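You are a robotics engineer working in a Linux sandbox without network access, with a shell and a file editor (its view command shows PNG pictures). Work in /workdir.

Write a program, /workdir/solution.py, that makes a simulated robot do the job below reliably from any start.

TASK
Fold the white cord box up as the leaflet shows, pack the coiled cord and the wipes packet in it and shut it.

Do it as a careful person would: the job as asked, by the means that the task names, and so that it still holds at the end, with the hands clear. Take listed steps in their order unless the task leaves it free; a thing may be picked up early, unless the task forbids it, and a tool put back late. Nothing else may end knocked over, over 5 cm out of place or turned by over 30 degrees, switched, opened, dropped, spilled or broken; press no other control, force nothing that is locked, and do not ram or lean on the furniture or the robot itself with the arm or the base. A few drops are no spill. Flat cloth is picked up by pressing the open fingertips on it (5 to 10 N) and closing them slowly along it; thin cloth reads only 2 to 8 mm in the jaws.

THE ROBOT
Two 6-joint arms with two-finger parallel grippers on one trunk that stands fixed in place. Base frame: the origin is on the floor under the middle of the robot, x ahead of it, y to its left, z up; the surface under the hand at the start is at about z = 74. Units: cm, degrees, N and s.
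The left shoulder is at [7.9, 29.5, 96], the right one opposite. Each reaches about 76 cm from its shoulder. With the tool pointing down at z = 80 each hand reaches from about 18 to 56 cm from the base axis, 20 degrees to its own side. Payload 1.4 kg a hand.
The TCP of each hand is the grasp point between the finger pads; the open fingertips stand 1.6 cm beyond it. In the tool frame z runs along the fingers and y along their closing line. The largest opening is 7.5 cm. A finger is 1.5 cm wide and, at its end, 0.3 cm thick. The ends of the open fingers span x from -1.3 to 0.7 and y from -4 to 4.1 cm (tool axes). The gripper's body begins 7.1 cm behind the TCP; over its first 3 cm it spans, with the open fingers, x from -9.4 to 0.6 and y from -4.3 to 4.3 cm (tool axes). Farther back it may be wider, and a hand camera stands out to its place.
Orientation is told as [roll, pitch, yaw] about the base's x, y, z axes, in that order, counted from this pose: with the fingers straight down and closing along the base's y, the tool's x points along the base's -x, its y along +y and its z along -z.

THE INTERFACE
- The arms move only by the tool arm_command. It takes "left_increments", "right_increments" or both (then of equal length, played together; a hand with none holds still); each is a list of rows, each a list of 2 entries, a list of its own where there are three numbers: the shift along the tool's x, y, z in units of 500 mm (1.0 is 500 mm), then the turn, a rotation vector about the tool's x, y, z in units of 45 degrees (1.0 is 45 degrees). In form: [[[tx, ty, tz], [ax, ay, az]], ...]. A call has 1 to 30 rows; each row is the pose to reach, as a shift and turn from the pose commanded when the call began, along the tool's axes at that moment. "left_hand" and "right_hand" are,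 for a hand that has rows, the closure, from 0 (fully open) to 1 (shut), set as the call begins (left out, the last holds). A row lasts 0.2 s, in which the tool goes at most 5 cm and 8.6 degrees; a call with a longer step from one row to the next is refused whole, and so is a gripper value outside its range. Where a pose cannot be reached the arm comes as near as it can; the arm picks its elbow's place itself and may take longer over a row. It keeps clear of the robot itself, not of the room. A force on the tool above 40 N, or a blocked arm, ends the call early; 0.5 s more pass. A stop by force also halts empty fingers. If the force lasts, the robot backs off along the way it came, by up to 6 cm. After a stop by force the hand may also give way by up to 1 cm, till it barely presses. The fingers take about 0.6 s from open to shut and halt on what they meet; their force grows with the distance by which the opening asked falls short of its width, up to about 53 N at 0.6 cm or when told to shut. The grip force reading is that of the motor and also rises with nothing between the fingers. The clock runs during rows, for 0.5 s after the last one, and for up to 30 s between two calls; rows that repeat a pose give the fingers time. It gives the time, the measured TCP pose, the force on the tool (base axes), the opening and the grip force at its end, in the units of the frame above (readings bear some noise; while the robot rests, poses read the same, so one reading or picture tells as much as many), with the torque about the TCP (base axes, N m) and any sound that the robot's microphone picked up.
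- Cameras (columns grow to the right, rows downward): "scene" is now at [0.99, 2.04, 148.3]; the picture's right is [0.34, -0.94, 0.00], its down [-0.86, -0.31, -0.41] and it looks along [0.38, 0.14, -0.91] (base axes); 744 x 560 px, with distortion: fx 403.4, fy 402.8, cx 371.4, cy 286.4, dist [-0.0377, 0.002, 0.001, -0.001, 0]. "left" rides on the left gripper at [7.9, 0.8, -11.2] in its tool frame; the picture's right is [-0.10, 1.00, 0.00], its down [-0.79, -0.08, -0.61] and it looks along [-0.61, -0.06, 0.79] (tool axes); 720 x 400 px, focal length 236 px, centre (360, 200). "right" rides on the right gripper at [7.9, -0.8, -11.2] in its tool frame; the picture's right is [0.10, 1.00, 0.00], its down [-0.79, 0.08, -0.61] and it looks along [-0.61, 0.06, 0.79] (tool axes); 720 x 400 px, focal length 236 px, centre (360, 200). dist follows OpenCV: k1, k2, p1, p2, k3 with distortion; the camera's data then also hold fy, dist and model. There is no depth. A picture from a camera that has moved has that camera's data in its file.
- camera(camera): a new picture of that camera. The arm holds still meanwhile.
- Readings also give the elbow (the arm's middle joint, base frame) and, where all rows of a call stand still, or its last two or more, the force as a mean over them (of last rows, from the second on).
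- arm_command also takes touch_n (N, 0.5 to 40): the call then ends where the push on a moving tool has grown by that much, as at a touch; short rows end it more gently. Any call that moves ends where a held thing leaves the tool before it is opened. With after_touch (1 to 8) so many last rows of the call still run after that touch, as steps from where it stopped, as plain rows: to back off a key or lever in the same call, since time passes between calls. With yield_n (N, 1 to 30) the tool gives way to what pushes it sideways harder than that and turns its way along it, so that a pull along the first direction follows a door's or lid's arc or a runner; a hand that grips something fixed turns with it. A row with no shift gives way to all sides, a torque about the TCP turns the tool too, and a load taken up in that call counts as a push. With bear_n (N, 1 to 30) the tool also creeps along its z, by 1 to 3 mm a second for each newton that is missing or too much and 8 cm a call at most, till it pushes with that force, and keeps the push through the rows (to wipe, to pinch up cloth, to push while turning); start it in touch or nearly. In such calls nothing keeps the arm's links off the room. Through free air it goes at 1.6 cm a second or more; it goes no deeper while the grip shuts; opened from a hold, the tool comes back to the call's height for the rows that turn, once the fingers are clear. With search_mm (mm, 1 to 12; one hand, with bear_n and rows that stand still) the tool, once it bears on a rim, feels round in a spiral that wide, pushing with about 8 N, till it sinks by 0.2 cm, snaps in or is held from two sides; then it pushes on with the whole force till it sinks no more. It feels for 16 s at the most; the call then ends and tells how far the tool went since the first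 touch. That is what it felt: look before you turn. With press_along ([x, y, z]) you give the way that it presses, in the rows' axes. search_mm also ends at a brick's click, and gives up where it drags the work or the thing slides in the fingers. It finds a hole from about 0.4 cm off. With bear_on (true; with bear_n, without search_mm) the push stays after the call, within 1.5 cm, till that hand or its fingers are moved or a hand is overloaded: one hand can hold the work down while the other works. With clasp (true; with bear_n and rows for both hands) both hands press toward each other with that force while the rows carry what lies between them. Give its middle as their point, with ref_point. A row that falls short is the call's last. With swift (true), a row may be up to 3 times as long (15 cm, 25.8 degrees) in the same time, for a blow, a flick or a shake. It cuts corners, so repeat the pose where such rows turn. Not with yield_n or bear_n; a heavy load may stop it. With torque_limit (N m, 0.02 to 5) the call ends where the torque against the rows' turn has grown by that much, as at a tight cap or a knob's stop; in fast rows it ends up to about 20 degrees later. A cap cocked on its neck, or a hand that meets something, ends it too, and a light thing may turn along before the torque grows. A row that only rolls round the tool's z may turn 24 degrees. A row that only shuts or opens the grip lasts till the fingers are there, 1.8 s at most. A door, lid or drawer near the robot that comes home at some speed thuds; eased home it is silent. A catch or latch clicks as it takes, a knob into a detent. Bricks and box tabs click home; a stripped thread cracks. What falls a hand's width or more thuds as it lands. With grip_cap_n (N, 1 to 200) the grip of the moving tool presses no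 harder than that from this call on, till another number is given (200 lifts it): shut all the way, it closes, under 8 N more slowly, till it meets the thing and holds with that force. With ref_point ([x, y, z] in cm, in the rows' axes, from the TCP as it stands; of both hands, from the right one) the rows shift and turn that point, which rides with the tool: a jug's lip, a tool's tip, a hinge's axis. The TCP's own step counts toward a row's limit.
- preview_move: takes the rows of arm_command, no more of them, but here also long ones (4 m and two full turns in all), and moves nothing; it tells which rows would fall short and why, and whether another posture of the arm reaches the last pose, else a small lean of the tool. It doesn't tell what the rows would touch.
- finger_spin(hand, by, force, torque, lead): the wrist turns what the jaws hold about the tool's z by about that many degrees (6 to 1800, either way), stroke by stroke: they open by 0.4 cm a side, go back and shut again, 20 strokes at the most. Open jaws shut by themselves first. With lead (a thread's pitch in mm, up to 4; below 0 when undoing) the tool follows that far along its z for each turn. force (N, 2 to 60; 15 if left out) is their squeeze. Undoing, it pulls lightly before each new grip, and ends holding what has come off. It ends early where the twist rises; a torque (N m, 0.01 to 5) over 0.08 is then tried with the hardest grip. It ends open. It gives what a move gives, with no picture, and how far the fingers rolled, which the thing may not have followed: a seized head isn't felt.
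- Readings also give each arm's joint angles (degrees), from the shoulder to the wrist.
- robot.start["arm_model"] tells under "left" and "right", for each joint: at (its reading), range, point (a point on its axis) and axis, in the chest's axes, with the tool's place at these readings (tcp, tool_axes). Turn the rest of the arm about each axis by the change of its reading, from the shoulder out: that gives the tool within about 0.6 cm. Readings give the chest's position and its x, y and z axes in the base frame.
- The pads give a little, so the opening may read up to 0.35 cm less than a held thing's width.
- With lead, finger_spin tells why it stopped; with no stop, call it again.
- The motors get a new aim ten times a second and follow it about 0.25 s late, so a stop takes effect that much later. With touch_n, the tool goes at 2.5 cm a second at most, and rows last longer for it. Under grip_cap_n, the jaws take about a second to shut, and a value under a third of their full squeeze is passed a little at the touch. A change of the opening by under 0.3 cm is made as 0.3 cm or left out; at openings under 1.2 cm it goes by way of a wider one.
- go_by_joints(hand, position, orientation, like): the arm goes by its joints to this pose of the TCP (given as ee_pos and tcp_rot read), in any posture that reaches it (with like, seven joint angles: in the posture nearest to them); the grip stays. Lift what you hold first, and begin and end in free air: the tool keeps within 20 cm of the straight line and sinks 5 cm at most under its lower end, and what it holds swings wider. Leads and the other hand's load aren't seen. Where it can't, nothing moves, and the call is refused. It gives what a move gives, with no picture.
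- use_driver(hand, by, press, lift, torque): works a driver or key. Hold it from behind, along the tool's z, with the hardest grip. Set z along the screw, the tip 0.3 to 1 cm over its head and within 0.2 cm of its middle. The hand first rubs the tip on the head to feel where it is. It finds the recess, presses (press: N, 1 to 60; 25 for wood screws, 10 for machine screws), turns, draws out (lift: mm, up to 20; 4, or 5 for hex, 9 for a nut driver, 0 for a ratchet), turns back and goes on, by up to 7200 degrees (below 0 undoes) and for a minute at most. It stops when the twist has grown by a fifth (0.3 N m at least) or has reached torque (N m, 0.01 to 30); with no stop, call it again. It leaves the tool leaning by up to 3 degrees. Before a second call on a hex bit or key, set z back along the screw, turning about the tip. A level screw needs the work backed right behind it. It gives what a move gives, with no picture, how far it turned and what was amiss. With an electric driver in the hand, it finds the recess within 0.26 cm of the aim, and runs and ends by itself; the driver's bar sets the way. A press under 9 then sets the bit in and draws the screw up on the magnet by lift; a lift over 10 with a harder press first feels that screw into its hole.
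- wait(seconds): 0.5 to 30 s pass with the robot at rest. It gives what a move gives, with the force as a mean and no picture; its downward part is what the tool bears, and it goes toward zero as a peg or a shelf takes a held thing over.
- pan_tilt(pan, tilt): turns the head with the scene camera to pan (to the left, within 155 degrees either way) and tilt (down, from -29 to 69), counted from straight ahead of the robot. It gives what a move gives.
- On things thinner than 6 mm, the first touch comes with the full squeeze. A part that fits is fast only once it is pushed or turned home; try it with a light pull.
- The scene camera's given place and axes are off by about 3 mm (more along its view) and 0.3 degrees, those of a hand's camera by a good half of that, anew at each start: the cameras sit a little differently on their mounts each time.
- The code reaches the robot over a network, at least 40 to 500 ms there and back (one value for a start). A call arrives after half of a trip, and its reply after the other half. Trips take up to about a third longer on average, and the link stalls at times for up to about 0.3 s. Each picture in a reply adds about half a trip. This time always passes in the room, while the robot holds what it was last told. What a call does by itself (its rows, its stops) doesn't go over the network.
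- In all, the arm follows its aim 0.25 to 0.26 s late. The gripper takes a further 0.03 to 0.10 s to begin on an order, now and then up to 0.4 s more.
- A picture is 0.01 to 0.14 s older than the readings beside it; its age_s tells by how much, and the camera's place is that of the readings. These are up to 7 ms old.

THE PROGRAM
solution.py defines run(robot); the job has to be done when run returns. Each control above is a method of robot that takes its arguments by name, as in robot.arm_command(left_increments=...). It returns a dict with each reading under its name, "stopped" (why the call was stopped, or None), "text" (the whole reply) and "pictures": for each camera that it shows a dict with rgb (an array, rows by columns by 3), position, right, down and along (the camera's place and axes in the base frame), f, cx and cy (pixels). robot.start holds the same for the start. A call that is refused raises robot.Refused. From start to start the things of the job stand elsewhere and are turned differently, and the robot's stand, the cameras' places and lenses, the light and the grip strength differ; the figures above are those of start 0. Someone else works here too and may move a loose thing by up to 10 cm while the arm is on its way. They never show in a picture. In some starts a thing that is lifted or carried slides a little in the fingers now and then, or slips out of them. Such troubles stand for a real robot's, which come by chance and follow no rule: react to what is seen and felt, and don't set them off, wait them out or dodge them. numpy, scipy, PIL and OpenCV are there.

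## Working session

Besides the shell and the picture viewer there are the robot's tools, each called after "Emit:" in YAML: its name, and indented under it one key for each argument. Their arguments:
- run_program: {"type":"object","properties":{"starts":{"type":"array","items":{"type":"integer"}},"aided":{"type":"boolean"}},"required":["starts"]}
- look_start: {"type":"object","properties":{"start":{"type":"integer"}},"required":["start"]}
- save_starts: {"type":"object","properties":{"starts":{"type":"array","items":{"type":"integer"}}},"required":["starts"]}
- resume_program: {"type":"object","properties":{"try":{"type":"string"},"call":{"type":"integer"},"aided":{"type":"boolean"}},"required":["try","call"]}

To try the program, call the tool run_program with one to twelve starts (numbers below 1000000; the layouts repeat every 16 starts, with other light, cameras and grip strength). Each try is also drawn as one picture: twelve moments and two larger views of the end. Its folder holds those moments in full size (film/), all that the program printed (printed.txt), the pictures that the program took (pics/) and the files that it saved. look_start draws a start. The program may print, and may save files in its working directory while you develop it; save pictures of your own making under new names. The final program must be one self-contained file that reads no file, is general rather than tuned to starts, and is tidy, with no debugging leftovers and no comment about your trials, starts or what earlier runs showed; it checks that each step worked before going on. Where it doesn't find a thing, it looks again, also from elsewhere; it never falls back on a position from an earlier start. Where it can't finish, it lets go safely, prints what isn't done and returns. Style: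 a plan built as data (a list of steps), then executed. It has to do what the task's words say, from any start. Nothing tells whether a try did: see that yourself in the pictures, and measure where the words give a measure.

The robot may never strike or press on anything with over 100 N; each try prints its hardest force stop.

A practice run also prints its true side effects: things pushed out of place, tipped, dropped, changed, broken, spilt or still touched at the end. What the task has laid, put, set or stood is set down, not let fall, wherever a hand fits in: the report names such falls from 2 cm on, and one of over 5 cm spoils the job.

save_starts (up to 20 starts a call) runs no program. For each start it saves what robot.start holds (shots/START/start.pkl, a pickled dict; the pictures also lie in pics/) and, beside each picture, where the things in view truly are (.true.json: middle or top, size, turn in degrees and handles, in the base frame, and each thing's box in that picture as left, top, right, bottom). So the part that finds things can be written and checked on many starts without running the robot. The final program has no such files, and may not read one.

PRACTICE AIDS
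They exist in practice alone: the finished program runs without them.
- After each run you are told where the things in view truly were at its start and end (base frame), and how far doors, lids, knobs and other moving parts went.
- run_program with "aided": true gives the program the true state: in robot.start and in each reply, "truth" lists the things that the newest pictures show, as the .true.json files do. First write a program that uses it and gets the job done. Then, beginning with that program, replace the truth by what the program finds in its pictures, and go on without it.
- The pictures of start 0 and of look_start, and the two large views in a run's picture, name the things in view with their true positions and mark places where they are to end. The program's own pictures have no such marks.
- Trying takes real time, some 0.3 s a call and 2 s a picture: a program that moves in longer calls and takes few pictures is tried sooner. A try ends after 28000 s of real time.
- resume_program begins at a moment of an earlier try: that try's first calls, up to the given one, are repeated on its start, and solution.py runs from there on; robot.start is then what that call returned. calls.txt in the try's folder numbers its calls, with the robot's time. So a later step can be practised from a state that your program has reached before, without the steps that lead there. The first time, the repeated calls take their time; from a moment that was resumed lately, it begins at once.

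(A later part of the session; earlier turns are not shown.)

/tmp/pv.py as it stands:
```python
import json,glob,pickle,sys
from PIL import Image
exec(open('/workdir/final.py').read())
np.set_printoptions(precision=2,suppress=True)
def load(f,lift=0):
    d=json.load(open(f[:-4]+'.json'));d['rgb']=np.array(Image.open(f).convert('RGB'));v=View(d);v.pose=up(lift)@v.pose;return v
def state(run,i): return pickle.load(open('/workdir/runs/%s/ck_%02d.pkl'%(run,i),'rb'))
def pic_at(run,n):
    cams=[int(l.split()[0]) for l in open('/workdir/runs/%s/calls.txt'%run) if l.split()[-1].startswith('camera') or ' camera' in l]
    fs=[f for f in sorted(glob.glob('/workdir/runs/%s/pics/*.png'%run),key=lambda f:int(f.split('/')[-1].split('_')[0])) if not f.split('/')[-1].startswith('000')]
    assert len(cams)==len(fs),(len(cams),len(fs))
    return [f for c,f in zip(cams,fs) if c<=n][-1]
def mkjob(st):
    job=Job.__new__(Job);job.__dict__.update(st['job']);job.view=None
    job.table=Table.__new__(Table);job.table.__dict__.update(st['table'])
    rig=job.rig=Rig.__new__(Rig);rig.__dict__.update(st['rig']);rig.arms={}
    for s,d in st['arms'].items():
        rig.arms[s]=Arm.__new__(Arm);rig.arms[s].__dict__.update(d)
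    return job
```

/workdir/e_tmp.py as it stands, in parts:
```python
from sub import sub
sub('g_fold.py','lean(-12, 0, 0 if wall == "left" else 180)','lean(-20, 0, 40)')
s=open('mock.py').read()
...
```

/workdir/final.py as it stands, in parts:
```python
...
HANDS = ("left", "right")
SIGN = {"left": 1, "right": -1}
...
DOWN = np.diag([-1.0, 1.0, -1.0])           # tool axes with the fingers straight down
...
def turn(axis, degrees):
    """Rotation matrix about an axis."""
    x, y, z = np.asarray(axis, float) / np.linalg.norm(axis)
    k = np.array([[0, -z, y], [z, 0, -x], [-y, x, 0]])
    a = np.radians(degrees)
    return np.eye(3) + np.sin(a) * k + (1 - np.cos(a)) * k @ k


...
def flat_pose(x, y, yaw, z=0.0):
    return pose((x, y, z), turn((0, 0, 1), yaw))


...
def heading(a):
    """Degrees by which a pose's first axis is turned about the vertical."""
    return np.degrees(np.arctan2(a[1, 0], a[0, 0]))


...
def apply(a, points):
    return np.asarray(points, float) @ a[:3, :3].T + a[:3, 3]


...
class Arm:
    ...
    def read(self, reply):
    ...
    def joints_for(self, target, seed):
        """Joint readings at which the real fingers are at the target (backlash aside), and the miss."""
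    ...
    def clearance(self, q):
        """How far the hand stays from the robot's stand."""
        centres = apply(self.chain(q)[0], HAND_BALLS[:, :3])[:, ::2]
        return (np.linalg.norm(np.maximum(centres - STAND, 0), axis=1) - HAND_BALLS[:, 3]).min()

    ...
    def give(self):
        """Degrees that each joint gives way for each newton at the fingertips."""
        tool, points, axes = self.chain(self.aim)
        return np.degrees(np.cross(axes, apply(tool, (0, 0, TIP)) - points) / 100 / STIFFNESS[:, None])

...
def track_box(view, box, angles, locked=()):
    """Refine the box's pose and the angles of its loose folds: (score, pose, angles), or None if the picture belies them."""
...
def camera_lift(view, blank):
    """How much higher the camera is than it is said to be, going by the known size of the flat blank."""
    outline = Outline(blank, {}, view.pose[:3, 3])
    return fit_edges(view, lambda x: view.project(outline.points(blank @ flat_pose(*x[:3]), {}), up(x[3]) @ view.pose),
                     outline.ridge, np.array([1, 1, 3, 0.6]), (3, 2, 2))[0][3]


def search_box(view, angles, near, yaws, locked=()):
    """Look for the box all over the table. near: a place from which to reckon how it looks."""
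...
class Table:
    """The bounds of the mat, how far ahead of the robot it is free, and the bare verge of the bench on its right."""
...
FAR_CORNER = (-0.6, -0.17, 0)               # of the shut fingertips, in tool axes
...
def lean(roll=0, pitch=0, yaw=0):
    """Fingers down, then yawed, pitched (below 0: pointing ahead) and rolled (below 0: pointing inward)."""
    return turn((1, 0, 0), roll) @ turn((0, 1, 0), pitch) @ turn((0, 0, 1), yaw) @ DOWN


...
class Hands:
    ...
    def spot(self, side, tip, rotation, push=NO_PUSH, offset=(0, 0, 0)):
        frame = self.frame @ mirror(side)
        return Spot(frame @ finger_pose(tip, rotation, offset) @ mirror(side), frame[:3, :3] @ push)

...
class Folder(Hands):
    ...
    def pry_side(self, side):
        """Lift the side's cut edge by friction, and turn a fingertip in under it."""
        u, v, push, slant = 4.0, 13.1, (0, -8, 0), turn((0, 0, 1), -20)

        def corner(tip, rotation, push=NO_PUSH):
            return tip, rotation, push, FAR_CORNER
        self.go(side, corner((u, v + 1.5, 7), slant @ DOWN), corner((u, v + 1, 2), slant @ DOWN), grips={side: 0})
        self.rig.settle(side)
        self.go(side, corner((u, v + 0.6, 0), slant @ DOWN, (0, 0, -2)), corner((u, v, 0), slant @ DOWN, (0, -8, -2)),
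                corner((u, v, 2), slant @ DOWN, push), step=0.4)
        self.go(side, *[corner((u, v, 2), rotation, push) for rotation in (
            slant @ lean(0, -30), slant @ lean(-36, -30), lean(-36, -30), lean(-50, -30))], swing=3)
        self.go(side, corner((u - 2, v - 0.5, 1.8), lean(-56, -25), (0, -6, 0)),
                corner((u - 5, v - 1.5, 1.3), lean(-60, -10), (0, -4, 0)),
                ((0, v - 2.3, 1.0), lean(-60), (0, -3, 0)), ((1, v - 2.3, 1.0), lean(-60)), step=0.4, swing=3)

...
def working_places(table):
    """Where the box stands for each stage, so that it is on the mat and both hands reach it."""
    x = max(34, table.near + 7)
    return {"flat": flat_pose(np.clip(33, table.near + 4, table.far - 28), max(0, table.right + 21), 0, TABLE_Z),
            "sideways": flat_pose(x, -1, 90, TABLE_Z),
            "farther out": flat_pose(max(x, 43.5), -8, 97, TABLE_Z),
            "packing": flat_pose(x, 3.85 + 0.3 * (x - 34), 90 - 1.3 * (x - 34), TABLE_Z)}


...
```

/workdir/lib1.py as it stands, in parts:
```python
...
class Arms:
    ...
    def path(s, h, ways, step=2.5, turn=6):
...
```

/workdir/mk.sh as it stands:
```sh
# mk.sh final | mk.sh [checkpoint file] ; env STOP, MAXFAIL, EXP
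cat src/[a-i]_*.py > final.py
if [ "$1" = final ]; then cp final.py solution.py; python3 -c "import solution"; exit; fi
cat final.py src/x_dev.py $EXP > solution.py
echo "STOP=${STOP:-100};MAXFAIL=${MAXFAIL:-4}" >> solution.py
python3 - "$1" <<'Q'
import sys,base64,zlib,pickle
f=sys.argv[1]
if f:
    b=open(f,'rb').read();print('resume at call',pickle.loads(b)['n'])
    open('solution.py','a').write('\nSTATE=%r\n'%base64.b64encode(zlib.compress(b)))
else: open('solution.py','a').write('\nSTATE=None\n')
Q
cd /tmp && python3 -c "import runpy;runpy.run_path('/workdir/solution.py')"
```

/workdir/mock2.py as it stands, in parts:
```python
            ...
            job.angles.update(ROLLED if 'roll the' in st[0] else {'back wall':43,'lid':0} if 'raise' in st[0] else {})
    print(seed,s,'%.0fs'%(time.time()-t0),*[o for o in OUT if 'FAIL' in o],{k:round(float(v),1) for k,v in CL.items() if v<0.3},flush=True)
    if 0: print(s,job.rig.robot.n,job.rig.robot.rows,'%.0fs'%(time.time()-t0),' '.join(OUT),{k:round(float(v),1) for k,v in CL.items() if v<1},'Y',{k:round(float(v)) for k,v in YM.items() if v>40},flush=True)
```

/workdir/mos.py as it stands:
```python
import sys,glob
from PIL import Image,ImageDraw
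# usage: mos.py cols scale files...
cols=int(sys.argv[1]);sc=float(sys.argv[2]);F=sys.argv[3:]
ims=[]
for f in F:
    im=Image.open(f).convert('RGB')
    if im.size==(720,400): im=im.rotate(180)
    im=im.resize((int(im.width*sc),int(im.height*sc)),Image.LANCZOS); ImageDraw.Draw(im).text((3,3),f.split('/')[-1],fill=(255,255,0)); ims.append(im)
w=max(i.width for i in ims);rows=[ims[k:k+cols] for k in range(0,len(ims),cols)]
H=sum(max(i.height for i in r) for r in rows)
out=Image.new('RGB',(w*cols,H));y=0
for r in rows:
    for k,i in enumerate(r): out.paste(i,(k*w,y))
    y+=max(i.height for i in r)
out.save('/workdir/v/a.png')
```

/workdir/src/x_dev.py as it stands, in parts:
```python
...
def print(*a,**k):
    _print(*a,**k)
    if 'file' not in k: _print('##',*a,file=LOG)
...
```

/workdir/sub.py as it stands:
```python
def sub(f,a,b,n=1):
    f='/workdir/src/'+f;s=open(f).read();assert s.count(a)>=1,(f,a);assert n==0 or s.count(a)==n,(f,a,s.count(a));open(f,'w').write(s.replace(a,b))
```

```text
truly, parts that move: white cord box left back ear turns from 90 (shut) to 0 (open) degrees: 0 at the start, -8.6 to 163.6 on the way, 89.4 at the end; white cord box left side turns from 90 (shut) to 0 (open) degrees: 0 at the start, -0.2 to 138.7 on the way, 89.5 at the end; white cord box left lid wing turns from 90 (shut) to 0 (open) degrees: 0 at the start, 0 to 150.1 on the way, 88.6 at the end; white cord box left front ear turns from 90 (shut) to 0 (open) degrees: -0 at the start, -8.7 to 163.6 on the way, 89.6 at the end; white cord box back wall turns from 90 (shut) to 0 (open) degrees: -0 at the start, -9.7 to 90.6 on the way, 87.5 at the end; white cord box lid turns from 90 (shut) to 0 (open) degrees: -0 at the start, -5.7 to 94.3 on the way, 94.3 at the end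; white cord box front wall turns from 90 (shut) to 0 (open) degrees: -0 at the start, -0 to 92.9 on the way, 89.4 at the end; white cord box lid flap turns from 90 (shut) to 0 (open) degrees: 0 at the start, -15.4 to 110.3 on the way, 85.4 at the end
The box is folded, packed and shut.

start 127: the program ran to its end; ended at 1178 s after 859 calls; force stops 1, the hardest at 40 N; side effects: none; picture: runs/094_start127/film.png
truly, at the start (base frame, cm): white cord box middle [33.9, 4.4, 74.1], turned -108.0 degrees; coiled cord middle [43.9, 28.2, 74.8], turned -123.0 degrees; white cord box inside top [34.0, 4.3, 74.3], turned -108.0 degrees; wipes packet middle [33.1, -24.5, 74.8], turned 44.0 degrees; white cord box right side middle [30.5, -5.8, 74.1], turned to 0.0 degrees (shut 90.0, open 0.0); white cord box right back ear middle [38.7, -8.5, 74.1], turned to 0.0 degrees (shut 90.0, open 0.0); white cord box right front ear middle [22.1, -3.1, 74.1], turned to -0.0 degrees (shut 90.0, open 0.0); white cord box left front ear middle [28.8, 17.4, 74.1], turned to -0.0 degrees (shut 90.0, open 0.0); white cord box left side middle [37.2, 14.6, 74.1], turned to -0.0 degrees (shut 90.0, open 0.0); white cord box front wall middle [25.7, 7.1, 74.1], turned to -0.0 degrees (shut 90.0, open 0.0); white cord box right lid wing middle [47.0, -10.1, 74.1], turned to 0.0 degrees (shut 90.0, open 0.0); white cord box wall top middle [23.1, 7.9, 74.1], turned to -0.0 degrees (shut 90.0, open 0.0); white cord box inner wall middle [20.6, 8.7, 74.1], turned to -0.0 degrees (shut 90.0, open 0.0); white cord box back wall middle [42.1, 1.7, 74.1], turned to -0.0 degrees (shut 90.0, open 0.0); white cord box left back ear middle [45.4, 12.0, 74.1], turned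 to 0.0 degrees (shut 90.0, open 0.0); white cord box lid middle [49.8, -0.8, 74.1], turned to -0.0 degrees (shut 90.0, open 0.0)
truly, at the end (base frame, cm): coiled cord middle [36.1, 3.4, 75.1], turned 159.0 degrees; white cord box inside top [33.4, 3.4, 74.3], turned 0.0 degrees; orange patch cord middle [34.3, -41.0, 74.2]; blue patch cord middle [33.9, -50.4, 74.2]; orange plug middle [47.9, -38.6, 74.5], turned -90.0 degrees; orange plug middle [47.9, -43.4, 74.5], turned -90.0 degrees; blue plug middle [47.5, -48.0, 74.5], turned -90.0 degrees; white cord box back wall middle [33.4, 9.6, 76.5], turned to 87.4 degrees (shut 90.0, open 0.0); blue plug middle [47.5, -52.8, 74.5], turned -90.0 degrees; white cord box lid middle [33.4, 3.9, 78.7], turned to 94.1 degrees (shut 90.0, open 0.0); teal plug middle [47.9, -57.4, 74.5], turned -90.0 degrees; white cord box left lid wing middle [25.4, 3.8, 76.9], turned to 89.3 degrees (shut 90.0, open 0.0); white cord box wall top middle [33.3, -2.7, 78.9], turned to 81.0 degrees (shut 90.0, open 0.0); white cord box left side middle [24.9, 3.3, 76.5], turned to 89.5 degrees (shut 90.0, open 0.0); white cord box front wall middle [33.3, -3.1, 76.5], turned to 89.5 degrees (shut 90.0, open 0.0); white cord box inner wall middle [33.3, -2.4, 76.6], turned to 98.0 degrees (shut 90.0, open 0.0)
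truly, parts that move: white cord box right side turns from 90 (shut) to 0 (open) degrees: 0 at the start, 0 to 138.2 on the way, 89.5 at the end; white cord box right back ear turns from 90 (shut) to 0 (open) degrees: 0 at the start, -7.6 to 158.3 on the way, 89.3 at the end; white cord box right front ear turns from 90 (shut) to 0 (open) degrees: -0 at the start, -7.6 to 158.9 on the way, 89.6 at the end; white cord box left front ear turns from 90 (shut) to 0 (open) degrees: -0 at the start, -8.8 to 163.8 on the way, 89.6 at the end; white cord box left side turns from 90 (shut) to 0 (open) degrees: -0 at the start, -0.2 to 138.7 on the way, 89.5 at the end; white cord box front wall turns from 90 (shut) to 0 (open) degrees: -0 at the start, -0.2 to 93 on the way, 89.5 at the end; white cord box right lid wing turns from 90 (shut) to 0 (open) degrees: 0 at the start, -0.1 to 148.3 on the way, 88.1 at the end; white cord box wall top turns from 90 (shut) to 0 (open) degrees: -0 at the start, -0 to 97.5 on the way, 81 at the end
The box is folded, packed and shut.

start 128: the program ran to its end; ended at 1376 s after 967 calls; force stops 0; side effects: none; picture: runs/094_start128/film.png
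truly, at the start (base frame, cm): white cord box middle [41.3, 10.5, 74.1], turned -25.0 degrees; coiled cord middle [23.4, 23.4, 74.8], turned -85.0 degrees; white cord box inside top [41.4, 10.6, 74.3], turned -25.0 degrees; wipes packet middle [29.8, -12.3, 74.8], turned -50.0 degrees; white cord box left back ear middle [35.2, 22.8, 74.1], turned to 0.0 degrees (shut 90.0, open 0.0); white cord box left side middle [31.5, 15.0, 74.1], turned to -0.0 degrees (shut 90.0, open 0.0); white cord box inner wall middle [35.4, -2.2, 74.1], turned to 0.0 degrees (shut 90.0, open 0.0); white cord box left lid wing middle [39.7, 30.0, 74.1], turned to 0.0 degrees (shut 90.0, open 0.0); white cord box wall top middle [36.5, 0.2, 74.1], turned to -0.0 degrees (shut 90.0, open 0.0); white cord box left front ear middle [27.8, 7.0, 74.1], turned to -0.0 degrees (shut 90.0, open 0.0); white cord box back wall middle [44.9, 18.3, 74.1], turned to -0.0 degrees (shut 90.0, open 0.0); white cord box front wall middle [37.7, 2.7, 74.1], turned to -0.0 degrees (shut 90.0, open 0.0); white cord box lid middle [48.4, 25.6, 74.1], turned to -0.0 degrees (shut 90.0, open 0.0); white cord box right front ear middle [47.3, -2.1, 74.1], turned to -0.0 degrees (shut 90.0, open 0.0); white cord box lid flap middle [51.6, 32.6, 74.1], turned to 0.0 degrees (shut 90.0, open 0.0); white cord box right back ear middle [54.7, 13.7, 74.1], turned to 0.0 degrees (shut 90.0, open 0.0)
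truly, at the end (base frame, cm): coiled cord middle [36.4, 3.5, 75.1], turned 158.0 degrees; white cord box inside top [33.9, 3.7, 74.3], turned -1.0 degrees; orange patch cord middle [29.3, -41.0, 74.2]; orange plug middle [42.9, -38.6, 74.5], turned -90.0 degrees; blue patch cord middle [28.9, -50.4, 74.2]; orange plug middle [42.9, -43.4, 74.5], turned -90.0 degrees; blue plug middle [42.5, -48.0, 74.5], turned -90.0 degrees; blue plug middle [42.5, -52.8, 74.5], turned -90.0 degrees; white cord box back wall middle [34.0, 9.9, 76.5], turned to 87.3 degrees (shut 90.0, open 0.0); teal plug middle [42.9, -57.4, 74.5], turned -90.0 degrees; white cord box lid middle [33.9, 4.2, 78.7], turned to 93.6 degrees (shut 90.0, open 0.0); light source middle [56.8, -51.0, 78.6], turned -90.0 degrees; white cord box left lid wing middle [25.9, 4.1, 77.0], turned to 88.4 degrees (shut 90.0, open 0.0); white cord box left side middle [25.5, 3.6, 76.5], turned to 89.4 degrees (shut 90.0, open 0.0); white cord box wall top middle [33.9, -2.4, 78.9], turned to 84.0 degrees (shut 90.0, open 0.0); white cord box front wall middle [33.9, -2.8, 76.5], turned to 89.4 degrees (shut 90.0, open 0.0)
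truly, parts that move: white cord box left back ear turns from 90 (shut) to 0 (open) degrees: 0 at the start, -8.8 to 164.2 on the way, 89.3 at the end; white cord box left side turns from 90 (shut) to 0 (open) degrees: -0 at the start, -0.2 to 138.7 on the way, 89.4 at the end; white cord box inner wall turns from 90 (shut) to 0 (open) degrees: 0 at the start, 0 to 108.4 on the way, 95.1 at the end; white cord box left lid wing turns from 90 (shut) to 0 (open) degrees: 0 at the start, 0 to 151.3 on the way, 88.4 at the end; white cord box wall top turns from 90 (shut) to 0 (open) degrees: -0 at the start, -0 to 98.3 on the way, 84 at the end; white cord box left front ear turns from 90 (shut) to 0 (open) degrees: -0 at the start, -8.8 to 161.6 on the way, 89.6 at the end; white cord box back wall turns from 90 (shut) to 0 (open) degrees: -0 at the start, -8.5 to 90.6 on the way, 87.3 at the end; white cord box front wall turns from 90 (shut) to 0 (open) degrees: -0 at the start, -0.1 to 92.8 on the way, 89.4 at the end
Could not fold up the right side: a move was cut short: right hand out of reach, approached as far as the arm can: row 3 (row 3: the arm would meet the robot's body; short by 0.3 cm and 1.0 degrees).
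Could not fold up the right side: a move was cut short: right hand out of reach, approached as far as the arm can: row 3 (row 3: the arm would meet the robot's body; short by 0.6 cm and 2.0 degrees).
Could not fold up the right side: a move was cut short: right hand out of reach, approached as far as the arm can: row 3 (row 3: the arm would meet the robot's body; short by 0.6 cm and 2.0 degrees).
The box is folded, packed and shut.

start 129: the program ran to its end; ended at 1266 s after 837 calls; force stops 0; side effects: none; picture: runs/094_start129/film.png
truly, at the start (base frame, cm): white cord box middle [40.3, -8.0, 74.1], turned -82.0 degrees; coiled cord middle [55.3, 22.2, 74.8], turned 104.0 degrees; white cord box inside top [40.4, -7.9, 74.3], turned -82.0 degrees; wipes packet middle [39.9, -31.7, 74.8], turned -30.0 degrees; white cord box right front ear middle [33.0, -19.8, 74.1], turned to -0.0 degrees (shut 90.0, open 0.0); white cord box right side middle [41.8, -18.6, 74.1], turned to -0.0 degrees (shut 90.0, open 0.0); white cord box left front ear middle [30.0, 1.5, 74.1], turned to -0.0 degrees (shut 90.0, open 0.0); white cord box left side middle [38.7, 2.7, 74.1], turned to 0.0 degrees (shut 90.0, open 0.0); white cord box front wall middle [31.7, -9.2, 74.1], turned to -0.0 degrees (shut 90.0, open 0.0); white cord box wall top middle [29.0, -9.5, 74.1], turned to -0.0 degrees (shut 90.0, open 0.0); white cord box inner wall middle [26.4, -9.9, 74.1], turned to -0.0 degrees (shut 90.0, open 0.0); white cord box right back ear middle [50.2, -17.4, 74.1], turned to 0.0 degrees (shut 90.0, open 0.0); white cord box left back ear middle [47.2, 3.9, 74.1], turned to 0.0 degrees (shut 90.0, open 0.0); white cord box back wall middle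 [48.8, -6.7, 74.1], turned to -0.0 degrees (shut 90.0, open 0.0); white cord box left lid wing middle [55.7, 4.0, 74.1], turned to 0.0 degrees (shut 90.0, open 0.0); orange patch cord middle [39.3, -46.0, 74.2]
truly, at the end (base frame, cm): coiled cord middle [35.5, 4.4, 75.1], turned -12.0 degrees; white cord box inside top [33.1, 4.1, 74.3], turned 0.0 degrees; orange patch cord middle [39.3, -46.0, 74.2]; white cord box back wall middle [33.1, 10.3, 76.5], turned to 87.5 degrees (shut 90.0, open 0.0); blue patch cord middle [38.9, -55.4, 74.2]; orange plug middle [52.9, -43.6, 74.5], turned -90.0 degrees; orange plug middle [52.9, -48.4, 74.5], turned -90.0 degrees; white cord box lid middle [33.1, 4.6, 78.6], turned to 94.6 degrees (shut 90.0, open 0.0); white cord box left lid wing middle [25.1, 4.4, 76.9], turned to 88.4 degrees (shut 90.0, open 0.0); blue plug middle [52.5, -53.0, 74.5], turned -90.0 degrees; white cord box left side middle [24.7, 3.9, 76.5], turned to 89.6 degrees (shut 90.0, open 0.0); white cord box wall top middle [33.1, -2.1, 78.9], turned to 83.2 degrees (shut 90.0, open 0.0); white cord box front wall middle [33.1, -2.4, 76.5], turned to 89.4 degrees (shut 90.0, open 0.0); white cord box right side middle [41.5, 3.9, 76.5], turned to 89.6 degrees (shut 90.0, open 0.0); white cord box inner wall middle [33.1, -1.7, 76.6], turned to 95.9 degrees (shut 90.0, open 0.0); blue plug middle [52.5, -57.8, 74.5], turned -90.0 degrees
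truly, parts that move: white cord box right front ear turns from 90 (shut) to 0 (open) degrees: -0 at the start, -9.6 to 155.8 on the way, 89.6 at the end; white cord box right side turns from 90 (shut) to 0 (open) degrees: -0 at the start, -0 to 139.1 on the way, 89.6 at the end; white cord box left front ear turns from 90 (shut) to 0 (open) degrees: -0 at the start, -8.7 to 163.9 on the way, 89.6 at the end; white cord box left side turns from 90 (shut) to 0 (open) degrees: 0 at the start, -0.2 to 138.7 on the way, 89.6 at the end; white cord box front wall turns from 90 (shut) to 0 (open) degrees: -0 at the start, -0 to 93.1 on the way, 89.4 at the end; white cord box wall top turns from 90 (shut) to 0 (open) degrees: -0 at the start, -0 to 97.3 on the way, 83.2 at the end; white cord box inner wall turns from 90 (shut) to 0 (open) degrees: -0 at the start, -0 to 109 on the way, 95.9 at the end; white cord box right back ear turns from 90 (shut) to 0 (open) degrees: 0 at the start, -9.6 to 163.8 on the way, 89.3 at the end
The box is folded, packed and shut.

start 130: the program ran to its end; ended at 1132 s after 848 calls; force stops 0; side effects: none; picture: runs/094_start130/film.png
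truly, at the start (base frame, cm): white cord box middle [28.9, -1.9, 74.1], turned -56.0 degrees; coiled cord middle [34.3, 25.5, 74.8], turned -40.0 degrees; white cord box inside top [29.0, -1.8, 74.3], turned -56.0 degrees; wipes packet middle [48.9, -13.5, 74.8], turned -96.0 degrees; blue patch cord middle [28.9, -50.4, 74.2]; blue plug middle [42.5, -52.8, 74.5], turned -90.0 degrees; blue plug middle [42.5, -48.0, 74.5], turned -90.0 degrees; orange patch cord middle [29.3, -41.0, 74.2]; teal plug middle [42.9, -57.4, 74.5], turned -90.0 degrees; orange plug middle [42.9, -43.4, 74.5], turned -90.0 degrees; orange plug middle [42.9, -38.6, 74.5], turned -90.0 degrees; white cord box left back ear middle [30.1, 11.8, 74.1], turned to 0.0 degrees (shut 90.0, open 0.0); light source middle [56.8, -51.0, 78.6], turned -90.0 degrees; white cord box left lid wing middle [37.7, 15.6, 74.1], turned to 0.0 degrees (shut 90.0, open 0.0); white cord box left side middle [22.9, 7.1, 74.1], turned to 0.0 degrees (shut 90.0, open 0.0); green plug middle [42.5, -71.6, 74.5], turned -90.0 degrees
truly, at the end (base frame, cm): coiled cord middle [37.1, 4.4, 75.1], turned 159.0 degrees; white cord box inside top [34.0, 4.5, 74.3], turned 0.0 degrees; orange patch cord middle [29.3, -41.0, 74.2]; orange plug middle [42.9, -38.6, 74.5], turned -90.0 degrees; orange plug middle [42.9, -43.4, 74.5], turned -90.0 degrees; blue patch cord middle [28.9, -50.4, 74.2]; blue plug middle [42.5, -48.0, 74.5], turned -90.0 degrees; blue plug middle [42.5, -52.8, 74.5], turned -90.0 degrees; white cord box back wall middle [33.9, 10.7, 76.5], turned to 87.4 degrees (shut 90.0, open 0.0); teal plug middle [42.9, -57.4, 74.5], turned -90.0 degrees; white cord box lid middle [34.0, 5.0, 78.7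], turned to 94.2 degrees (shut 90.0, open 0.0); light source middle [56.8, -51.0, 78.6], turned -90.0 degrees; white cord box left lid wing middle [26.0, 4.7, 76.9], turned to 88.7 degrees (shut 90.0, open 0.0); white cord box left side middle [25.5, 4.3, 76.5], turned to 89.5 degrees (shut 90.0, open 0.0); white cord box wall top middle [34.0, -1.7, 78.9], turned to 82.6 degrees (shut 90.0, open 0.0); white cord box right lid wing middle [42.0, 4.8, 76.9], turned to 88.5 degrees (shut 90.0, open 0.0)
truly, parts that move: white cord box left back ear turns from 90 (shut) to 0 (open) degrees: 0 at the start, -11.3 to 163.9 on the way, 89.4 at the end; white cord box left lid wing turns from 90 (shut) to 0 (open) degrees: 0 at the start, 0 to 152 on the way, 88.7 at the end; white cord box left side turns from 90 (shut) to 0 (open) degrees: 0 at the start, -0.2 to 139.9 on the way, 89.5 at the end; white cord box right front ear turns from 90 (shut) to 0 (open) degrees: -0 at the start, -9.2 to 157.2 on the way, 89.6 at the end; white cord box right side turns from 90 (shut) to 0 (open) degrees: -0 at the start, -0 to 138.9 on the way, 89.5 at the end; white cord box back wall turns from 90 (shut) to 0 (open) degrees: -0 at the start, -9 to 90.6 on the way, 87.4 at the end; white cord box lid turns from 90 (shut) to 0 (open) degrees: -0 at the start, -4.5 to 94.2 on the way, 94.2 at the end; white cord box right back ear turns from 90 (shut) to 0 (open) degrees: 0 at the start, -9.2 to 159.1 on the way, 89.4 at the end
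The box is folded, packed and shut.

start 131: the program ran to its end; ended at 1228 s after 863 calls; force stops 0; side effects: none; picture: runs/094_start131/film.png
truly, at the start (base frame, cm): white cord box middle [38.4, 0.4, 74.1], turned -83.0 degrees; coiled cord middle [37.5, 36.1, 74.8], turned -126.0 degrees; white cord box inside top [38.6, 0.5, 74.3], turned -83.0 degrees; wipes packet middle [40.2, -20.8, 74.8], turned -157.0 degrees; white cord box right front ear middle [31.0, -11.4, 74.1], turned to -0.0 degrees (shut 90.0, open 0.0); white cord box left side middle [37.0, 11.1, 74.1], turned to -0.0 degrees (shut 90.0, open 0.0); white cord box right side middle [39.8, -10.2, 74.1], turned to -0.0 degrees (shut 90.0, open 0.0); white cord box front wall middle [29.9, -0.7, 74.1], turned to -0.0 degrees (shut 90.0, open 0.0); white cord box left front ear middle [28.3, 10.0, 74.1], turned to -0.0 degrees (shut 90.0, open 0.0); white cord box wall top middle [27.2, -1.0, 74.1], turned to -0.0 degrees (shut 90.0, open 0.0); white cord box left back ear middle [45.5, 12.2, 74.1], turned to 0.0 degrees (shut 90.0, open 0.0); white cord box inner wall middle [24.6, -1.4, 74.1], turned to 0.0 degrees (shut 90.0, open 0.0); white cord box right back ear middle [48.3, -9.1, 74.1], turned to 0.0 degrees (shut 90.0, open 0.0); white cord box left lid wing middle [54.0, 12.2, 74.1], turned to 0.0 degrees (shut 90.0, open 0.0); white cord box back wall middle [47.0, 1.6, 74.1], turned to -0.0 degrees (shut 90.0, open 0.0); white cord box lid middle [55.0, 2.6, 74.1], turned to -0.0 degrees (shut 90.0, open 0.0)
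truly, at the end (base frame, cm): coiled cord middle [36.7, 4.4, 75.1], turned 158.0 degrees; white cord box inside top [33.6, 4.3, 74.3], turned 0.0 degrees; orange patch cord middle [34.3, -36.0, 74.2]; blue patch cord middle [33.9, -45.4, 74.2]; orange plug middle [47.9, -33.6, 74.5], turned -90.0 degrees; orange plug middle [47.9, -38.4, 74.5], turned -90.0 degrees; blue plug middle [47.5, -43.0, 74.5], turned -90.0 degrees; blue plug middle [47.5, -47.8, 74.5], turned -90.0 degrees; white cord box back wall middle [33.6, 10.5, 76.5], turned to 87.4 degrees (shut 90.0, open 0.0); teal plug middle [47.9, -52.4, 74.5], turned -90.0 degrees; white cord box lid middle [33.6, 4.9, 78.7], turned to 93.8 degrees (shut 90.0, open 0.0); white cord box left lid wing middle [25.6, 4.6, 77.0], turned to 88.9 degrees (shut 90.0, open 0.0); white cord box left side middle [25.2, 4.1, 76.5], turned to 89.4 degrees (shut 90.0, open 0.0); white cord box wall top middle [33.6, -1.8, 78.9], turned to 82.6 degrees (shut 90.0, open 0.0); light source middle [61.8, -46.0, 78.6], turned -90.0 degrees; white cord box front wall middle [33.6, -2.1, 76.5], turned to 89.4 degrees (shut 90.0, open 0.0)
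truly, parts that move: white cord box right front ear turns from 90 (shut) to 0 (open) degrees: -0 at the start, -11.3 to 157.3 on the way, 89.6 at the end; white cord box left side turns from 90 (shut) to 0 (open) degrees: -0 at the start, -0.2 to 139.5 on the way, 89.4 at the end; white cord box right side turns from 90 (shut) to 0 (open) degrees: -0 at the start, -0 to 139.9 on the way, 89.4 at the end; white cord box front wall turns from 90 (shut) to 0 (open) degrees: -0 at the start, -0 to 92.7 on the way, 89.4 at the end; white cord box left front ear turns from 90 (shut) to 0 (open) degrees: -0 at the start, -10.4 to 161.6 on the way, 89.6 at the end; white cord box wall top turns from 90 (shut) to 0 (open) degrees: -0 at the start, -0 to 97.6 on the way, 82.6 at the end; white cord box left back ear turns from 90 (shut) to 0 (open) degrees: 0 at the start, -10.3 to 164.6 on the way, 89.3 at the end; white cord box inner wall turns from 90 (shut) to 0 (open) degrees: 0 at the start, 0 to 110 on the way, 96.4 at the end
The box is folded, packed and shut.

start 132: the program ran to its end; ended at 1307 s after 834 calls; force stops 0; side effects: none; picture: runs/094_start132/film.png
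truly, at the start (base frame, cm): white cord box middle [37.6, 4.7, 74.1], turned -91.0 degrees; coiled cord middle [48.0, 26.0, 74.8], turned 103.0 degrees; white cord box inside top [37.8, 4.7, 74.3], turned -91.0 degrees; wipes packet middle [33.4, -21.0, 74.8], turned 142.0 degrees; white cord box right front ear middle [28.6, -6.0, 74.1], turned to -0.0 degrees (shut 90.0, open 0.0); white cord box right side middle [37.5, -6.1, 74.1], turned to -0.0 degrees (shut 90.0, open 0.0); white cord box left front ear middle [28.9, 15.5, 74.1], turned to -0.0 degrees (shut 90.0, open 0.0); white cord box left side middle [37.7, 15.5, 74.1], turned to -0.0 degrees (shut 90.0, open 0.0); white cord box right back ear middle [46.0, -6.1, 74.1], turned to 0.0 degrees (shut 90.0, open 0.0); white cord box front wall middle [29.0, 4.8, 74.1], turned to -0.0 degrees (shut 90.0, open 0.0); white cord box left back ear middle [46.3, 15.4, 74.1], turned to 0.0 degrees (shut 90.0, open 0.0); white cord box wall top middle [26.3, 4.8, 74.1], turned to -0.0 degrees (shut 90.0, open 0.0); white cord box inner wall middle [23.6, 4.8, 74.1], turned to 0.0 degrees (shut 90.0, open 0.0); white cord box back wall middle [46.2, 4.6, 74.1], turned to -0.0 degrees (shut 90.0, open 0.0); white cord box right lid wing middle [54.5, -5.1, 74.1], turned to 0.0 degrees (shut 90.0, open 0.0); white cord box left lid wing middle [54.7, 14.2, 74.1], turned to 0.0 degrees (shut 90.0, open 0.0)
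truly, at the end (base frame, cm): coiled cord middle [36.1, 4.3, 75.1], turned -15.0 degrees; white cord box inside top [33.6, 4.2, 74.3], turned -1.0 degrees; orange patch cord middle [34.3, -41.0, 74.2]; blue patch cord middle [33.9, -50.4, 74.2]; orange plug middle [47.9, -38.6, 74.5], turned -90.0 degrees; orange plug middle [47.9, -43.4, 74.5], turned -90.0 degrees; white cord box back wall middle [33.6, 10.4, 76.5], turned to 87.4 degrees (shut 90.0, open 0.0); blue plug middle [47.5, -48.0, 74.5], turned -90.0 degrees; blue plug middle [47.5, -52.8, 74.5], turned -90.0 degrees; white cord box lid middle [33.6, 4.7, 78.7], turned to 94.3 degrees (shut 90.0, open 0.0); white cord box left lid wing middle [25.5, 4.6, 76.9], turned to 87.9 degrees (shut 90.0, open 0.0); teal plug middle [47.9, -57.4, 74.5], turned -90.0 degrees; white cord box left side middle [25.1, 4.1, 76.5], turned to 89.5 degrees (shut 90.0, open 0.0); white cord box wall top middle [33.5, -1.9, 78.9], turned to 84.3 degrees (shut 90.0, open 0.0); white cord box right lid wing middle [41.6, 4.4, 76.9], turned to 88.1 degrees (shut 90.0, open 0.0); white cord box right side middle [42.0, 3.9, 76.5], turned to 89.5 degrees (shut 90.0, open 0.0)
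truly, parts that move: white cord box right front ear turns from 90 (shut) to 0 (open) degrees: -0 at the start, -11.9 to 157.8 on the way, 89.6 at the end; white cord box right side turns from 90 (shut) to 0 (open) degrees: -0 at the start, -0 to 140.2 on the way, 89.5 at the end; white cord box left front ear turns from 90 (shut) to 0 (open) degrees: -0 at the start, -8.3 to 161.3 on the way, 89.6 at the end; white cord box left side turns from 90 (shut) to 0 (open) degrees: -0 at the start, -0.2 to 138.5 on the way, 89.5 at the end; white cord box right back ear turns from 90 (shut) to 0 (open) degrees: 0 at the start, -11.9 to 162.9 on the way, 89.4 at the end; white cord box front wall turns from 90 (shut) to 0 (open) degrees: -0 at the start, -0 to 92.9 on the way, 89.4 at the end; white cord box left back ear turns from 90 (shut) to 0 (open) degrees: 0 at the start, -8.3 to 160.9 on the way, 89.3 at the end; white cord box wall top turns from 90 (shut) to 0 (open) degrees: -0 at the start, -0 to 98.2 on the way, 84.3 at the end
The box is folded, packed and shut.
```

```bash
cd /workdir && R=runs/094_start128; grep -n go_by_joints $R/calls.txt | tr '\n' ';'; echo; awk '$4=="camera"{printf "%s(%s) ",$1,$2}' $R/calls.txt | cut -c1-900; echo; ls $R/pics | grep scene.png | sort -n | head -40 | tr '\n' ' '
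```

```text
190:190 284.8 s go_by_joints;191:191 285.6 s go_by_joints;224:224 326.9 s go_by_joints;225:225 327.8 s go_by_joints;267:267 387.3 s go_by_joints;268:268 388.2 s go_by_joints;
4(4.8) 5(5.4) 6(5.8) 9(9.7) 12(13.2) 15(16.6) 18(20.9) 21(24.4) 24(27.1) 27(31.0) 33(43.5) 36(47.7) 39(51.3) 42(55.0) 45(59.5) 48(62.7) 51(65.4) 54(69.7) 60(83.7) 64(88.8) 84(117.5) 88(123.2) 103(146.5) 105(152.7) 116(175.6) 118(179.2) 130(197.9) 131(198.3) 134(202.2) 137(206.8) 140(212.6) 143(216.6) 146(222.7) 147(222.9) 148(223.4) 151(227.3) 154(231.8) 157(237.6) 160(241.4) 163(247.8) 164(248.1) 166(250.8) 169(255.4) 192(285.8) 194(288.6) 197(293.2) 226(328.0) 228(331.1) 241(349.9) 243(352.8) 246(357.4) 269(388.4) 271(391.3) 274(395.9) 293(428.5) 303(456.1) 304(456.6) 306(459.8) 309(464.5) 328(496.5) 339(524.5) 340(525.0) 342(527.9) 352(541.3) 354(544.4) 357(549.1) 388(592.4) 389(592.7) 391(596.0) 394(600.6) 426(643.2) 427(643.5) 429(646.4) 441(670.6) 443(673.2) 446(677.9) 473(717.7) 474(718.0) 476(720.7) 479(725.1) 512(767.9) 513(768.2) 516(775.2) 528(796.9) 623(898.1) 625(901.0) 637(

000_scene.png 004_scene.png 005_scene.png 006_scene.png 031_scene.png 039_scene.png 064_scene.png 072_scene.png 101_scene.png 123_scene.png 125_scene.png 137_scene.png 139_scene.png 152_scene.png 153_scene.png 170_scene.png 171_scene.png 172_scene.png 188_scene.png 189_scene.png 191_scene.png 194_scene.png 218_scene.png 220_scene.png 223_scene.png 253_scene.png 255_scene.png 269_scene.png 271_scene.png 274_scene.png 298_scene.png 300_scene.png 303_scene.png 323_scene.png 334_scene.png 335_scene.png 337_scene.png 340_scene.png 360_scene.png 372_scene.png 
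```

```bash
cd /workdir && R=runs/094_start128; sed -n 163,192p $R/calls.txt | awk '{printf "%s %s %s; ",$1,$2,substr($4,1,3)}'; echo; sed -n 192,226p $R/calls.txt | awk '{printf "%s %s %s; ",$1,$2,substr($4,1,3)}'; echo;  sed -n 269,304p $R/calls.txt | awk '{printf "%s %s %s; ",$1,$2,substr($4,1,3)}'; P=$R/pics; python3 mos.py 4 0.43 $P/189_scene.png $P/194_scene.png $P/218_scene.png $P/253_scene.png $P/274_scene.png $P/298_scene.png $P/303_scene.png $P/323_scene.png
```

```text
163 247.8 cam; 164 248.1 cam; 165 250.6 arm; 166 250.8 cam; 167 252.6 arm; 168 255.2 arm; 169 255.4 cam; 170 255.9 pre; 171 259.4 arm; 172 259.5 pre; 173 260.6 arm; 174 260.8 pre; 175 261.8 arm; 176 262.0 pre; 177 265.5 arm; 178 265.6 pre; 179 272.3 arm; 180 272.5 pre; 181 274.0 arm; 182 274.2 pre; 183 275.4 arm; 184 276.3 arm; 185 277.8 arm; 186 279.6 arm; 187 280.5 arm; 188 281.6 arm; 189 283.9 arm; 190 284.8 go_; 191 285.6 go_; 192 285.8 cam; 
192 285.8 cam; 193 288.5 arm; 194 288.6 cam; 195 290.4 arm; 196 293.1 arm; 197 293.2 cam; 198 293.7 pre; 199 297.1 arm; 200 297.3 pre; 201 298.4 arm; 202 298.5 pre; 203 299.6 arm; 204 299.8 pre; 205 300.9 arm; 206 301.1 pre; 207 302.1 arm; 208 302.3 pre; 209 303.4 arm; 210 303.6 pre; 211 307.0 arm; 212 307.2 pre; 213 314.1 arm; 214 314.2 pre; 215 315.7 arm; 216 315.8 pre; 217 317.1 arm; 218 318.0 arm; 219 319.4 arm; 220 321.4 arm; 221 322.4 arm; 222 323.5 arm; 223 326.0 arm; 224 326.9 go_; 225 327.8 go_; 226 328.0 cam; 
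269 388.4 cam; 270 391.1 arm; 271 391.3 cam; 272 393.1 arm; 273 395.8 arm; 274 395.9 cam; 275 396.4 pre; 276 400.1 arm; 277 400.2 pre; 278 401.4 arm; 279 401.6 pre; 280 402.6 arm; 281 402.8 pre; 282 406.2 arm; 283 406.4 pre; 284 413.1 arm; 285 413.4 pre; 286 414.8 arm; 287 415.0 pre; 288 419.9 arm; 289 421.5 arm; 290 423.0 arm; 291 425.3 arm; 292 428.4 arm; 293 428.5 cam; 294 429.0 pre; 295 433.1 arm; 296 445.8 wai; 297 445.9 pre; 298 448.6 arm; 299 450.7 arm; 300 452.2 arm; 301 453.5 arm; 302 456.0 arm; 303 456.1 cam; 304 456.6 cam; 
```

View /workdir/v/a.png

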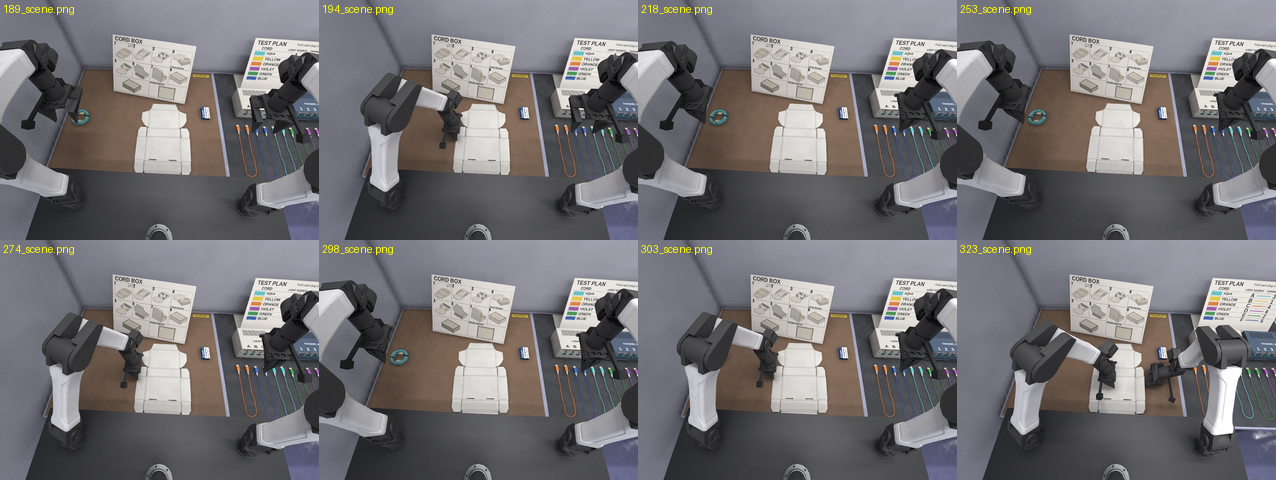

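```bash
cd /workdir && cat > /tmp/p.py <<'E'
exec(open('/tmp/pv.py').read())
P='/workdir/runs/094_start128/pics/'
v=load(P+'004_scene.png');b=search_box(v,{},(38,5),range(-180,180,6))[1];lift=camera_lift(v,b)
v=load(P+'005_scene.png',lift);b=track_box(v,b,{})[1];t=Table(v,b);print('table',t.near,t.far,t.right,working_places(t)['flat'][:2,3])
for n in (170,189,218,253,271,298):
    v=load(P+'%03d_scene.png'%n,lift);b=search_box(v,{},(33,0),range(-12,13,6))[1];print(n,b[:2,3],round(heading(b),1))
errs=pickle.load(open('/workdir/errs.pkl','rb'))
job=mkjob(state('091_start70',5))
def poses(side,pit=-30):
    u,v=4.0,13.1;slant=turn((0,0,1),-20)
    w=[((u,v,2),r,(0,-8,0),FAR_CORNER) for r in (slant@DOWN,slant@lean(0,pit),slant@lean(-36,pit),lean(-36,pit),lean(-50,pit))]
    w+=[((u-2,v-.5,1.8),lean(-56,-25),(0,-6,0),FAR_CORNER),((u-5,v-1.5,1.3),lean(-60,-10),(0,-4,0),FAR_CORNER),((0,v-2.3,1.0),lean(-60),(0,-3,0)),((1,v-2.3,1.0),lean(-60))]
    return [job.spot(side,*s) for s in w]
for side in HANDS:
  for x,yaw in ((33,0),(32,0),(31,0),(33,-4),(33,4)):
    job.box=flat_pose(x,0,yaw,74);arm=job.rig.arms[side];C=[]
    for e in errs:
        arm.error=e[side];c=[]
        for s in poses(side):
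            q,m=arm.joints_for(s.pose,arm.aim);arm0=arm.aim;arm.aim=q;c.append(arm.clearance(q+arm.give()@s.push));arm.aim=arm0
        C.append(c)
    print(side,x,yaw,np.min(C,0),np.mean(C,0).min())
E
python3 /tmp/p.py
```

```text
table 19.6 58.800000000000004 -28.000000000000114 [30.8  0. ]
170 [30.9   0.11] 0.6
189 [30.91  0.11] 0.5
218 [30.93  1.14] 0.0
253 [31.06  2.13] -0.2
271 [30.95  0.08] 0.2
298 [31.54  0.93] 2.0
left 33 0 [11.45  5.9   6.5   3.75  3.27  2.15  2.27  6.18  7.12] 3.033067112495445
left 32 0 [10.55  4.95  5.54  2.79  2.29  1.16  1.28  5.2   6.13] 2.048652510835875
left 31 0 [9.65 3.99 4.57 1.84 1.32 0.18 0.29 4.21 5.14] 1.0636152971594768
left 33 -4 [12.3   6.81  7.77  4.75  4.44  3.47  3.79  7.73  8.73] 4.339217284724278
left 33 4 [10.63  5.    5.22  2.81  2.16  0.9   0.81  4.67  5.54] 1.7102709427157559
right 33 0 [11.07  5.45  6.    3.4   2.87  1.7   1.77  5.74  6.7 ] 3.032361901416308
right 32 0 [10.18  4.48  5.04  2.45  1.9   0.71  0.78  4.75  5.71] 2.0463342726028286
right 31 0 [ 9.3   3.51  4.08  1.5   0.92 -0.28 -0.21  3.76  4.71] 1.0601819927586165
right 33 -4 [10.32  4.5   4.74  2.49  1.78  0.45  0.32  4.23  5.13] 1.7123931238521246
right 33 4 [11.85  6.43  7.3   4.37  4.02  3.    3.28  7.28  8.3 ] 4.34571040206849
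```

```bash
cd /workdir && cp final.py final_v2.py && cat > /tmp/e.py <<'E'
import sys
sys.path.insert(0,'/workdir')
from sub import sub
sub('g_fold.py','''        """Lift the side's cut edge by friction, and turn a fingertip in under it."""
        u, v, push, slant = 4.0, 13.1, (0, -8, 0), turn((0, 0, 1), -20)
''','''        """Lift the side's cut edge by friction, and turn a fingertip in under it; farther along it if the robot's stand is near."""
        beside = apply(self.box, (0, 19 * SIGN[side], 0))
        u, v, push, slant = 4.0 + np.clip(32.8 - beside[0], 0, 1.2), 13.1, (0, -8, 0), turn((0, 0, 1), -20)
''')
sub('h_pack.py','table.far - 28)','table.far - 27.4)')
E
python3 /tmp/e.py && bash mk.sh && cat > /tmp/p2.py <<'E'
exec(open('/tmp/pv.py').read())
for r in sorted(glob.glob('/workdir/runs/09[234]_*'),key=lambda r:int(r.split('start')[1])%16):
    P=r+'/pics/'
    fs=sorted(glob.glob(P+'*_scene.png'),key=lambda f:int(f.split('/')[-1].split('_')[0]))
    v=load(fs[1]);b=search_box(v,{},(38,5),range(-180,180,6))[1];lift=camera_lift(v,b)
    v=load(fs[2],lift);b=track_box(v,b,{})[1];t=Table(v,b);print(int(r.split('start')[1])%16,r[-3:],'%.1f %.1f %.1f'%(t.near,t.far,t.right),working_places(t)['flat'][:2,3],end=' | ')
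E
python3 /tmp/p2.py
```

```text
0 112 19.6 58.4 -28.8 [31.  0.] | 0 128 19.6 58.8 -28.0 [31.4  0. ] | 1 113 26.0 73.2 -33.6 [33.  0.] | 1 129 26.8 73.6 -33.2 [33.  0.] | 2 114 19.6 64.0 -28.4 [33.  0.] | 2 130 19.6 64.0 -28.4 [33.  0.] | 3 131 21.2 68.4 -23.6 [33.  0.] | 3 115 21.6 68.8 -23.2 [33.  0.] | 4 116 21.6 68.8 -27.6 [33.  0.] | 4 132 21.2 68.8 -28.4 [33.  0.] | 4 100 20.8 68.4 -28.4 [33.  0.] | 5 117 19.6 64.8 -18.0 [33.  3.] | 5 101 19.6 64.8 -19.2 [33.   1.8] | 6 134 31.6 78.4 -34.0 [35.6  0. ] | 6 150 31.2 78.4 -32.8 [35.2  0. ] | 6 118 31.6 78.4 -33.6 [35.6  0. ] | 6 118 31.6 78.4 -33.6 [35.6  0. ] | 6 102 31.6 78.4 -33.2 [35.6  0. ] | 7 119 21.2 68.8 -23.6 [33.  0.] | 7 103 21.2 69.2 -23.6 [33.  0.] | 8 104 19.6 63.4 -18.4 [33.   2.6] | 8 120 20.4 64.0 -17.6 [33.   3.4] | 9 105 19.6 64.0 -17.6 [33.   3.4] | 9 121 20.0 64.8 -18.4 [33.   2.6] | 10 122 19.6 63.2 -33.6 [33.  0.] | 10 106 18.8 62.8 -32.8 [33.  0.] | 11 123 18.8 63.6 -33.2 [33.  0.] | 11 107 19.6 64.4 -33.2 [33.  0.] | 12 124 21.6 69.6 -23.2 [33.  0.] | 12 108 21.2 69.2 -22.4 [33.  0.] | 13 109 20.0 64.0 -28.0 [33.  0.] | 13 125 19.6 63.2 -28.4 [33.  0.] | 14 126 19.6 64.4 -23.2 [33.  0.] | 14 110 20.0 64.8 -22.4 [33.  0.] | 15 127 21.6 69.4 -27.6 [33.  0.] | 15 111 20.8 68.0 -27.6 [33.  0.] | 
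```

```bash
cd /workdir && sed -i 's/^FAR=.*/FAR=[58.5,73.4,64,68.5,68.6,64.8,78.4,69,63.6,64.3,63,64,69.4,63.6,64.6,68.6]/' mock.py mock2.py && sed -i 's/if v<0.3}/if v<0.9}/' mock2.py && export OMP_NUM_THREADS=1 OPENBLAS_NUM_THREADS=1; (python3 mock2.py $(seq 0 16 500) > /tmp/m1.txt 2>&1 & python3 mock2.py $(seq 201 248) > /tmp/m2.txt 2>&1; wait); cat /tmp/m1.txt /tmp/m2.txt | grep -v -E "^[0-9]+ [0-9]+ [0-9]+s \{\}$" | cut -c1-200; cat /tmp/m1.txt /tmp/m2.txt | wc -l
```

```text
0 0 7s {3: 0.4}
16 0 7s {3: 0.4, 9: 0.4}
32 0 7s {3: 0.4}
48 0 8s {3: 0.5}
64 0 7s {3: 0.5}
80 0 7s {3: 0.4, 6: 0.2}
96 0 7s {3: 0.5}
112 0 7s {3: 0.5}
128 0 8s {3: 0.5}
144 0 8s {3: 0.4}
160 0 7s {3: 0.6, 9: 0.7}
176 0 7s {3: 0.4}
192 0 8s {3: 0.5}
208 0 8s {3: 0.4, 6: 0.0}
224 0 8s {3: 0.5}
240 0 8s {3: 0.4, 6: 0.5}
Traceback (most recent call last):
  File "/workdir/mock2.py", line 84, in <module>
    st[2](job,*st[3:])
    ~~~~~^^^^^^^^^^^^^
  File "<string>", line 1277, in raise_lid
KeyError: 'left back ear'
201 9 5s {3: 0.7}
208 0 8s {3: 0.4, 6: 0.0}
217 9 5s {3: 0.5}
224 0 7s {3: 0.5}
233 9 5s {3: 0.7}
240 0 8s {3: 0.4, 6: 0.5}
70
```

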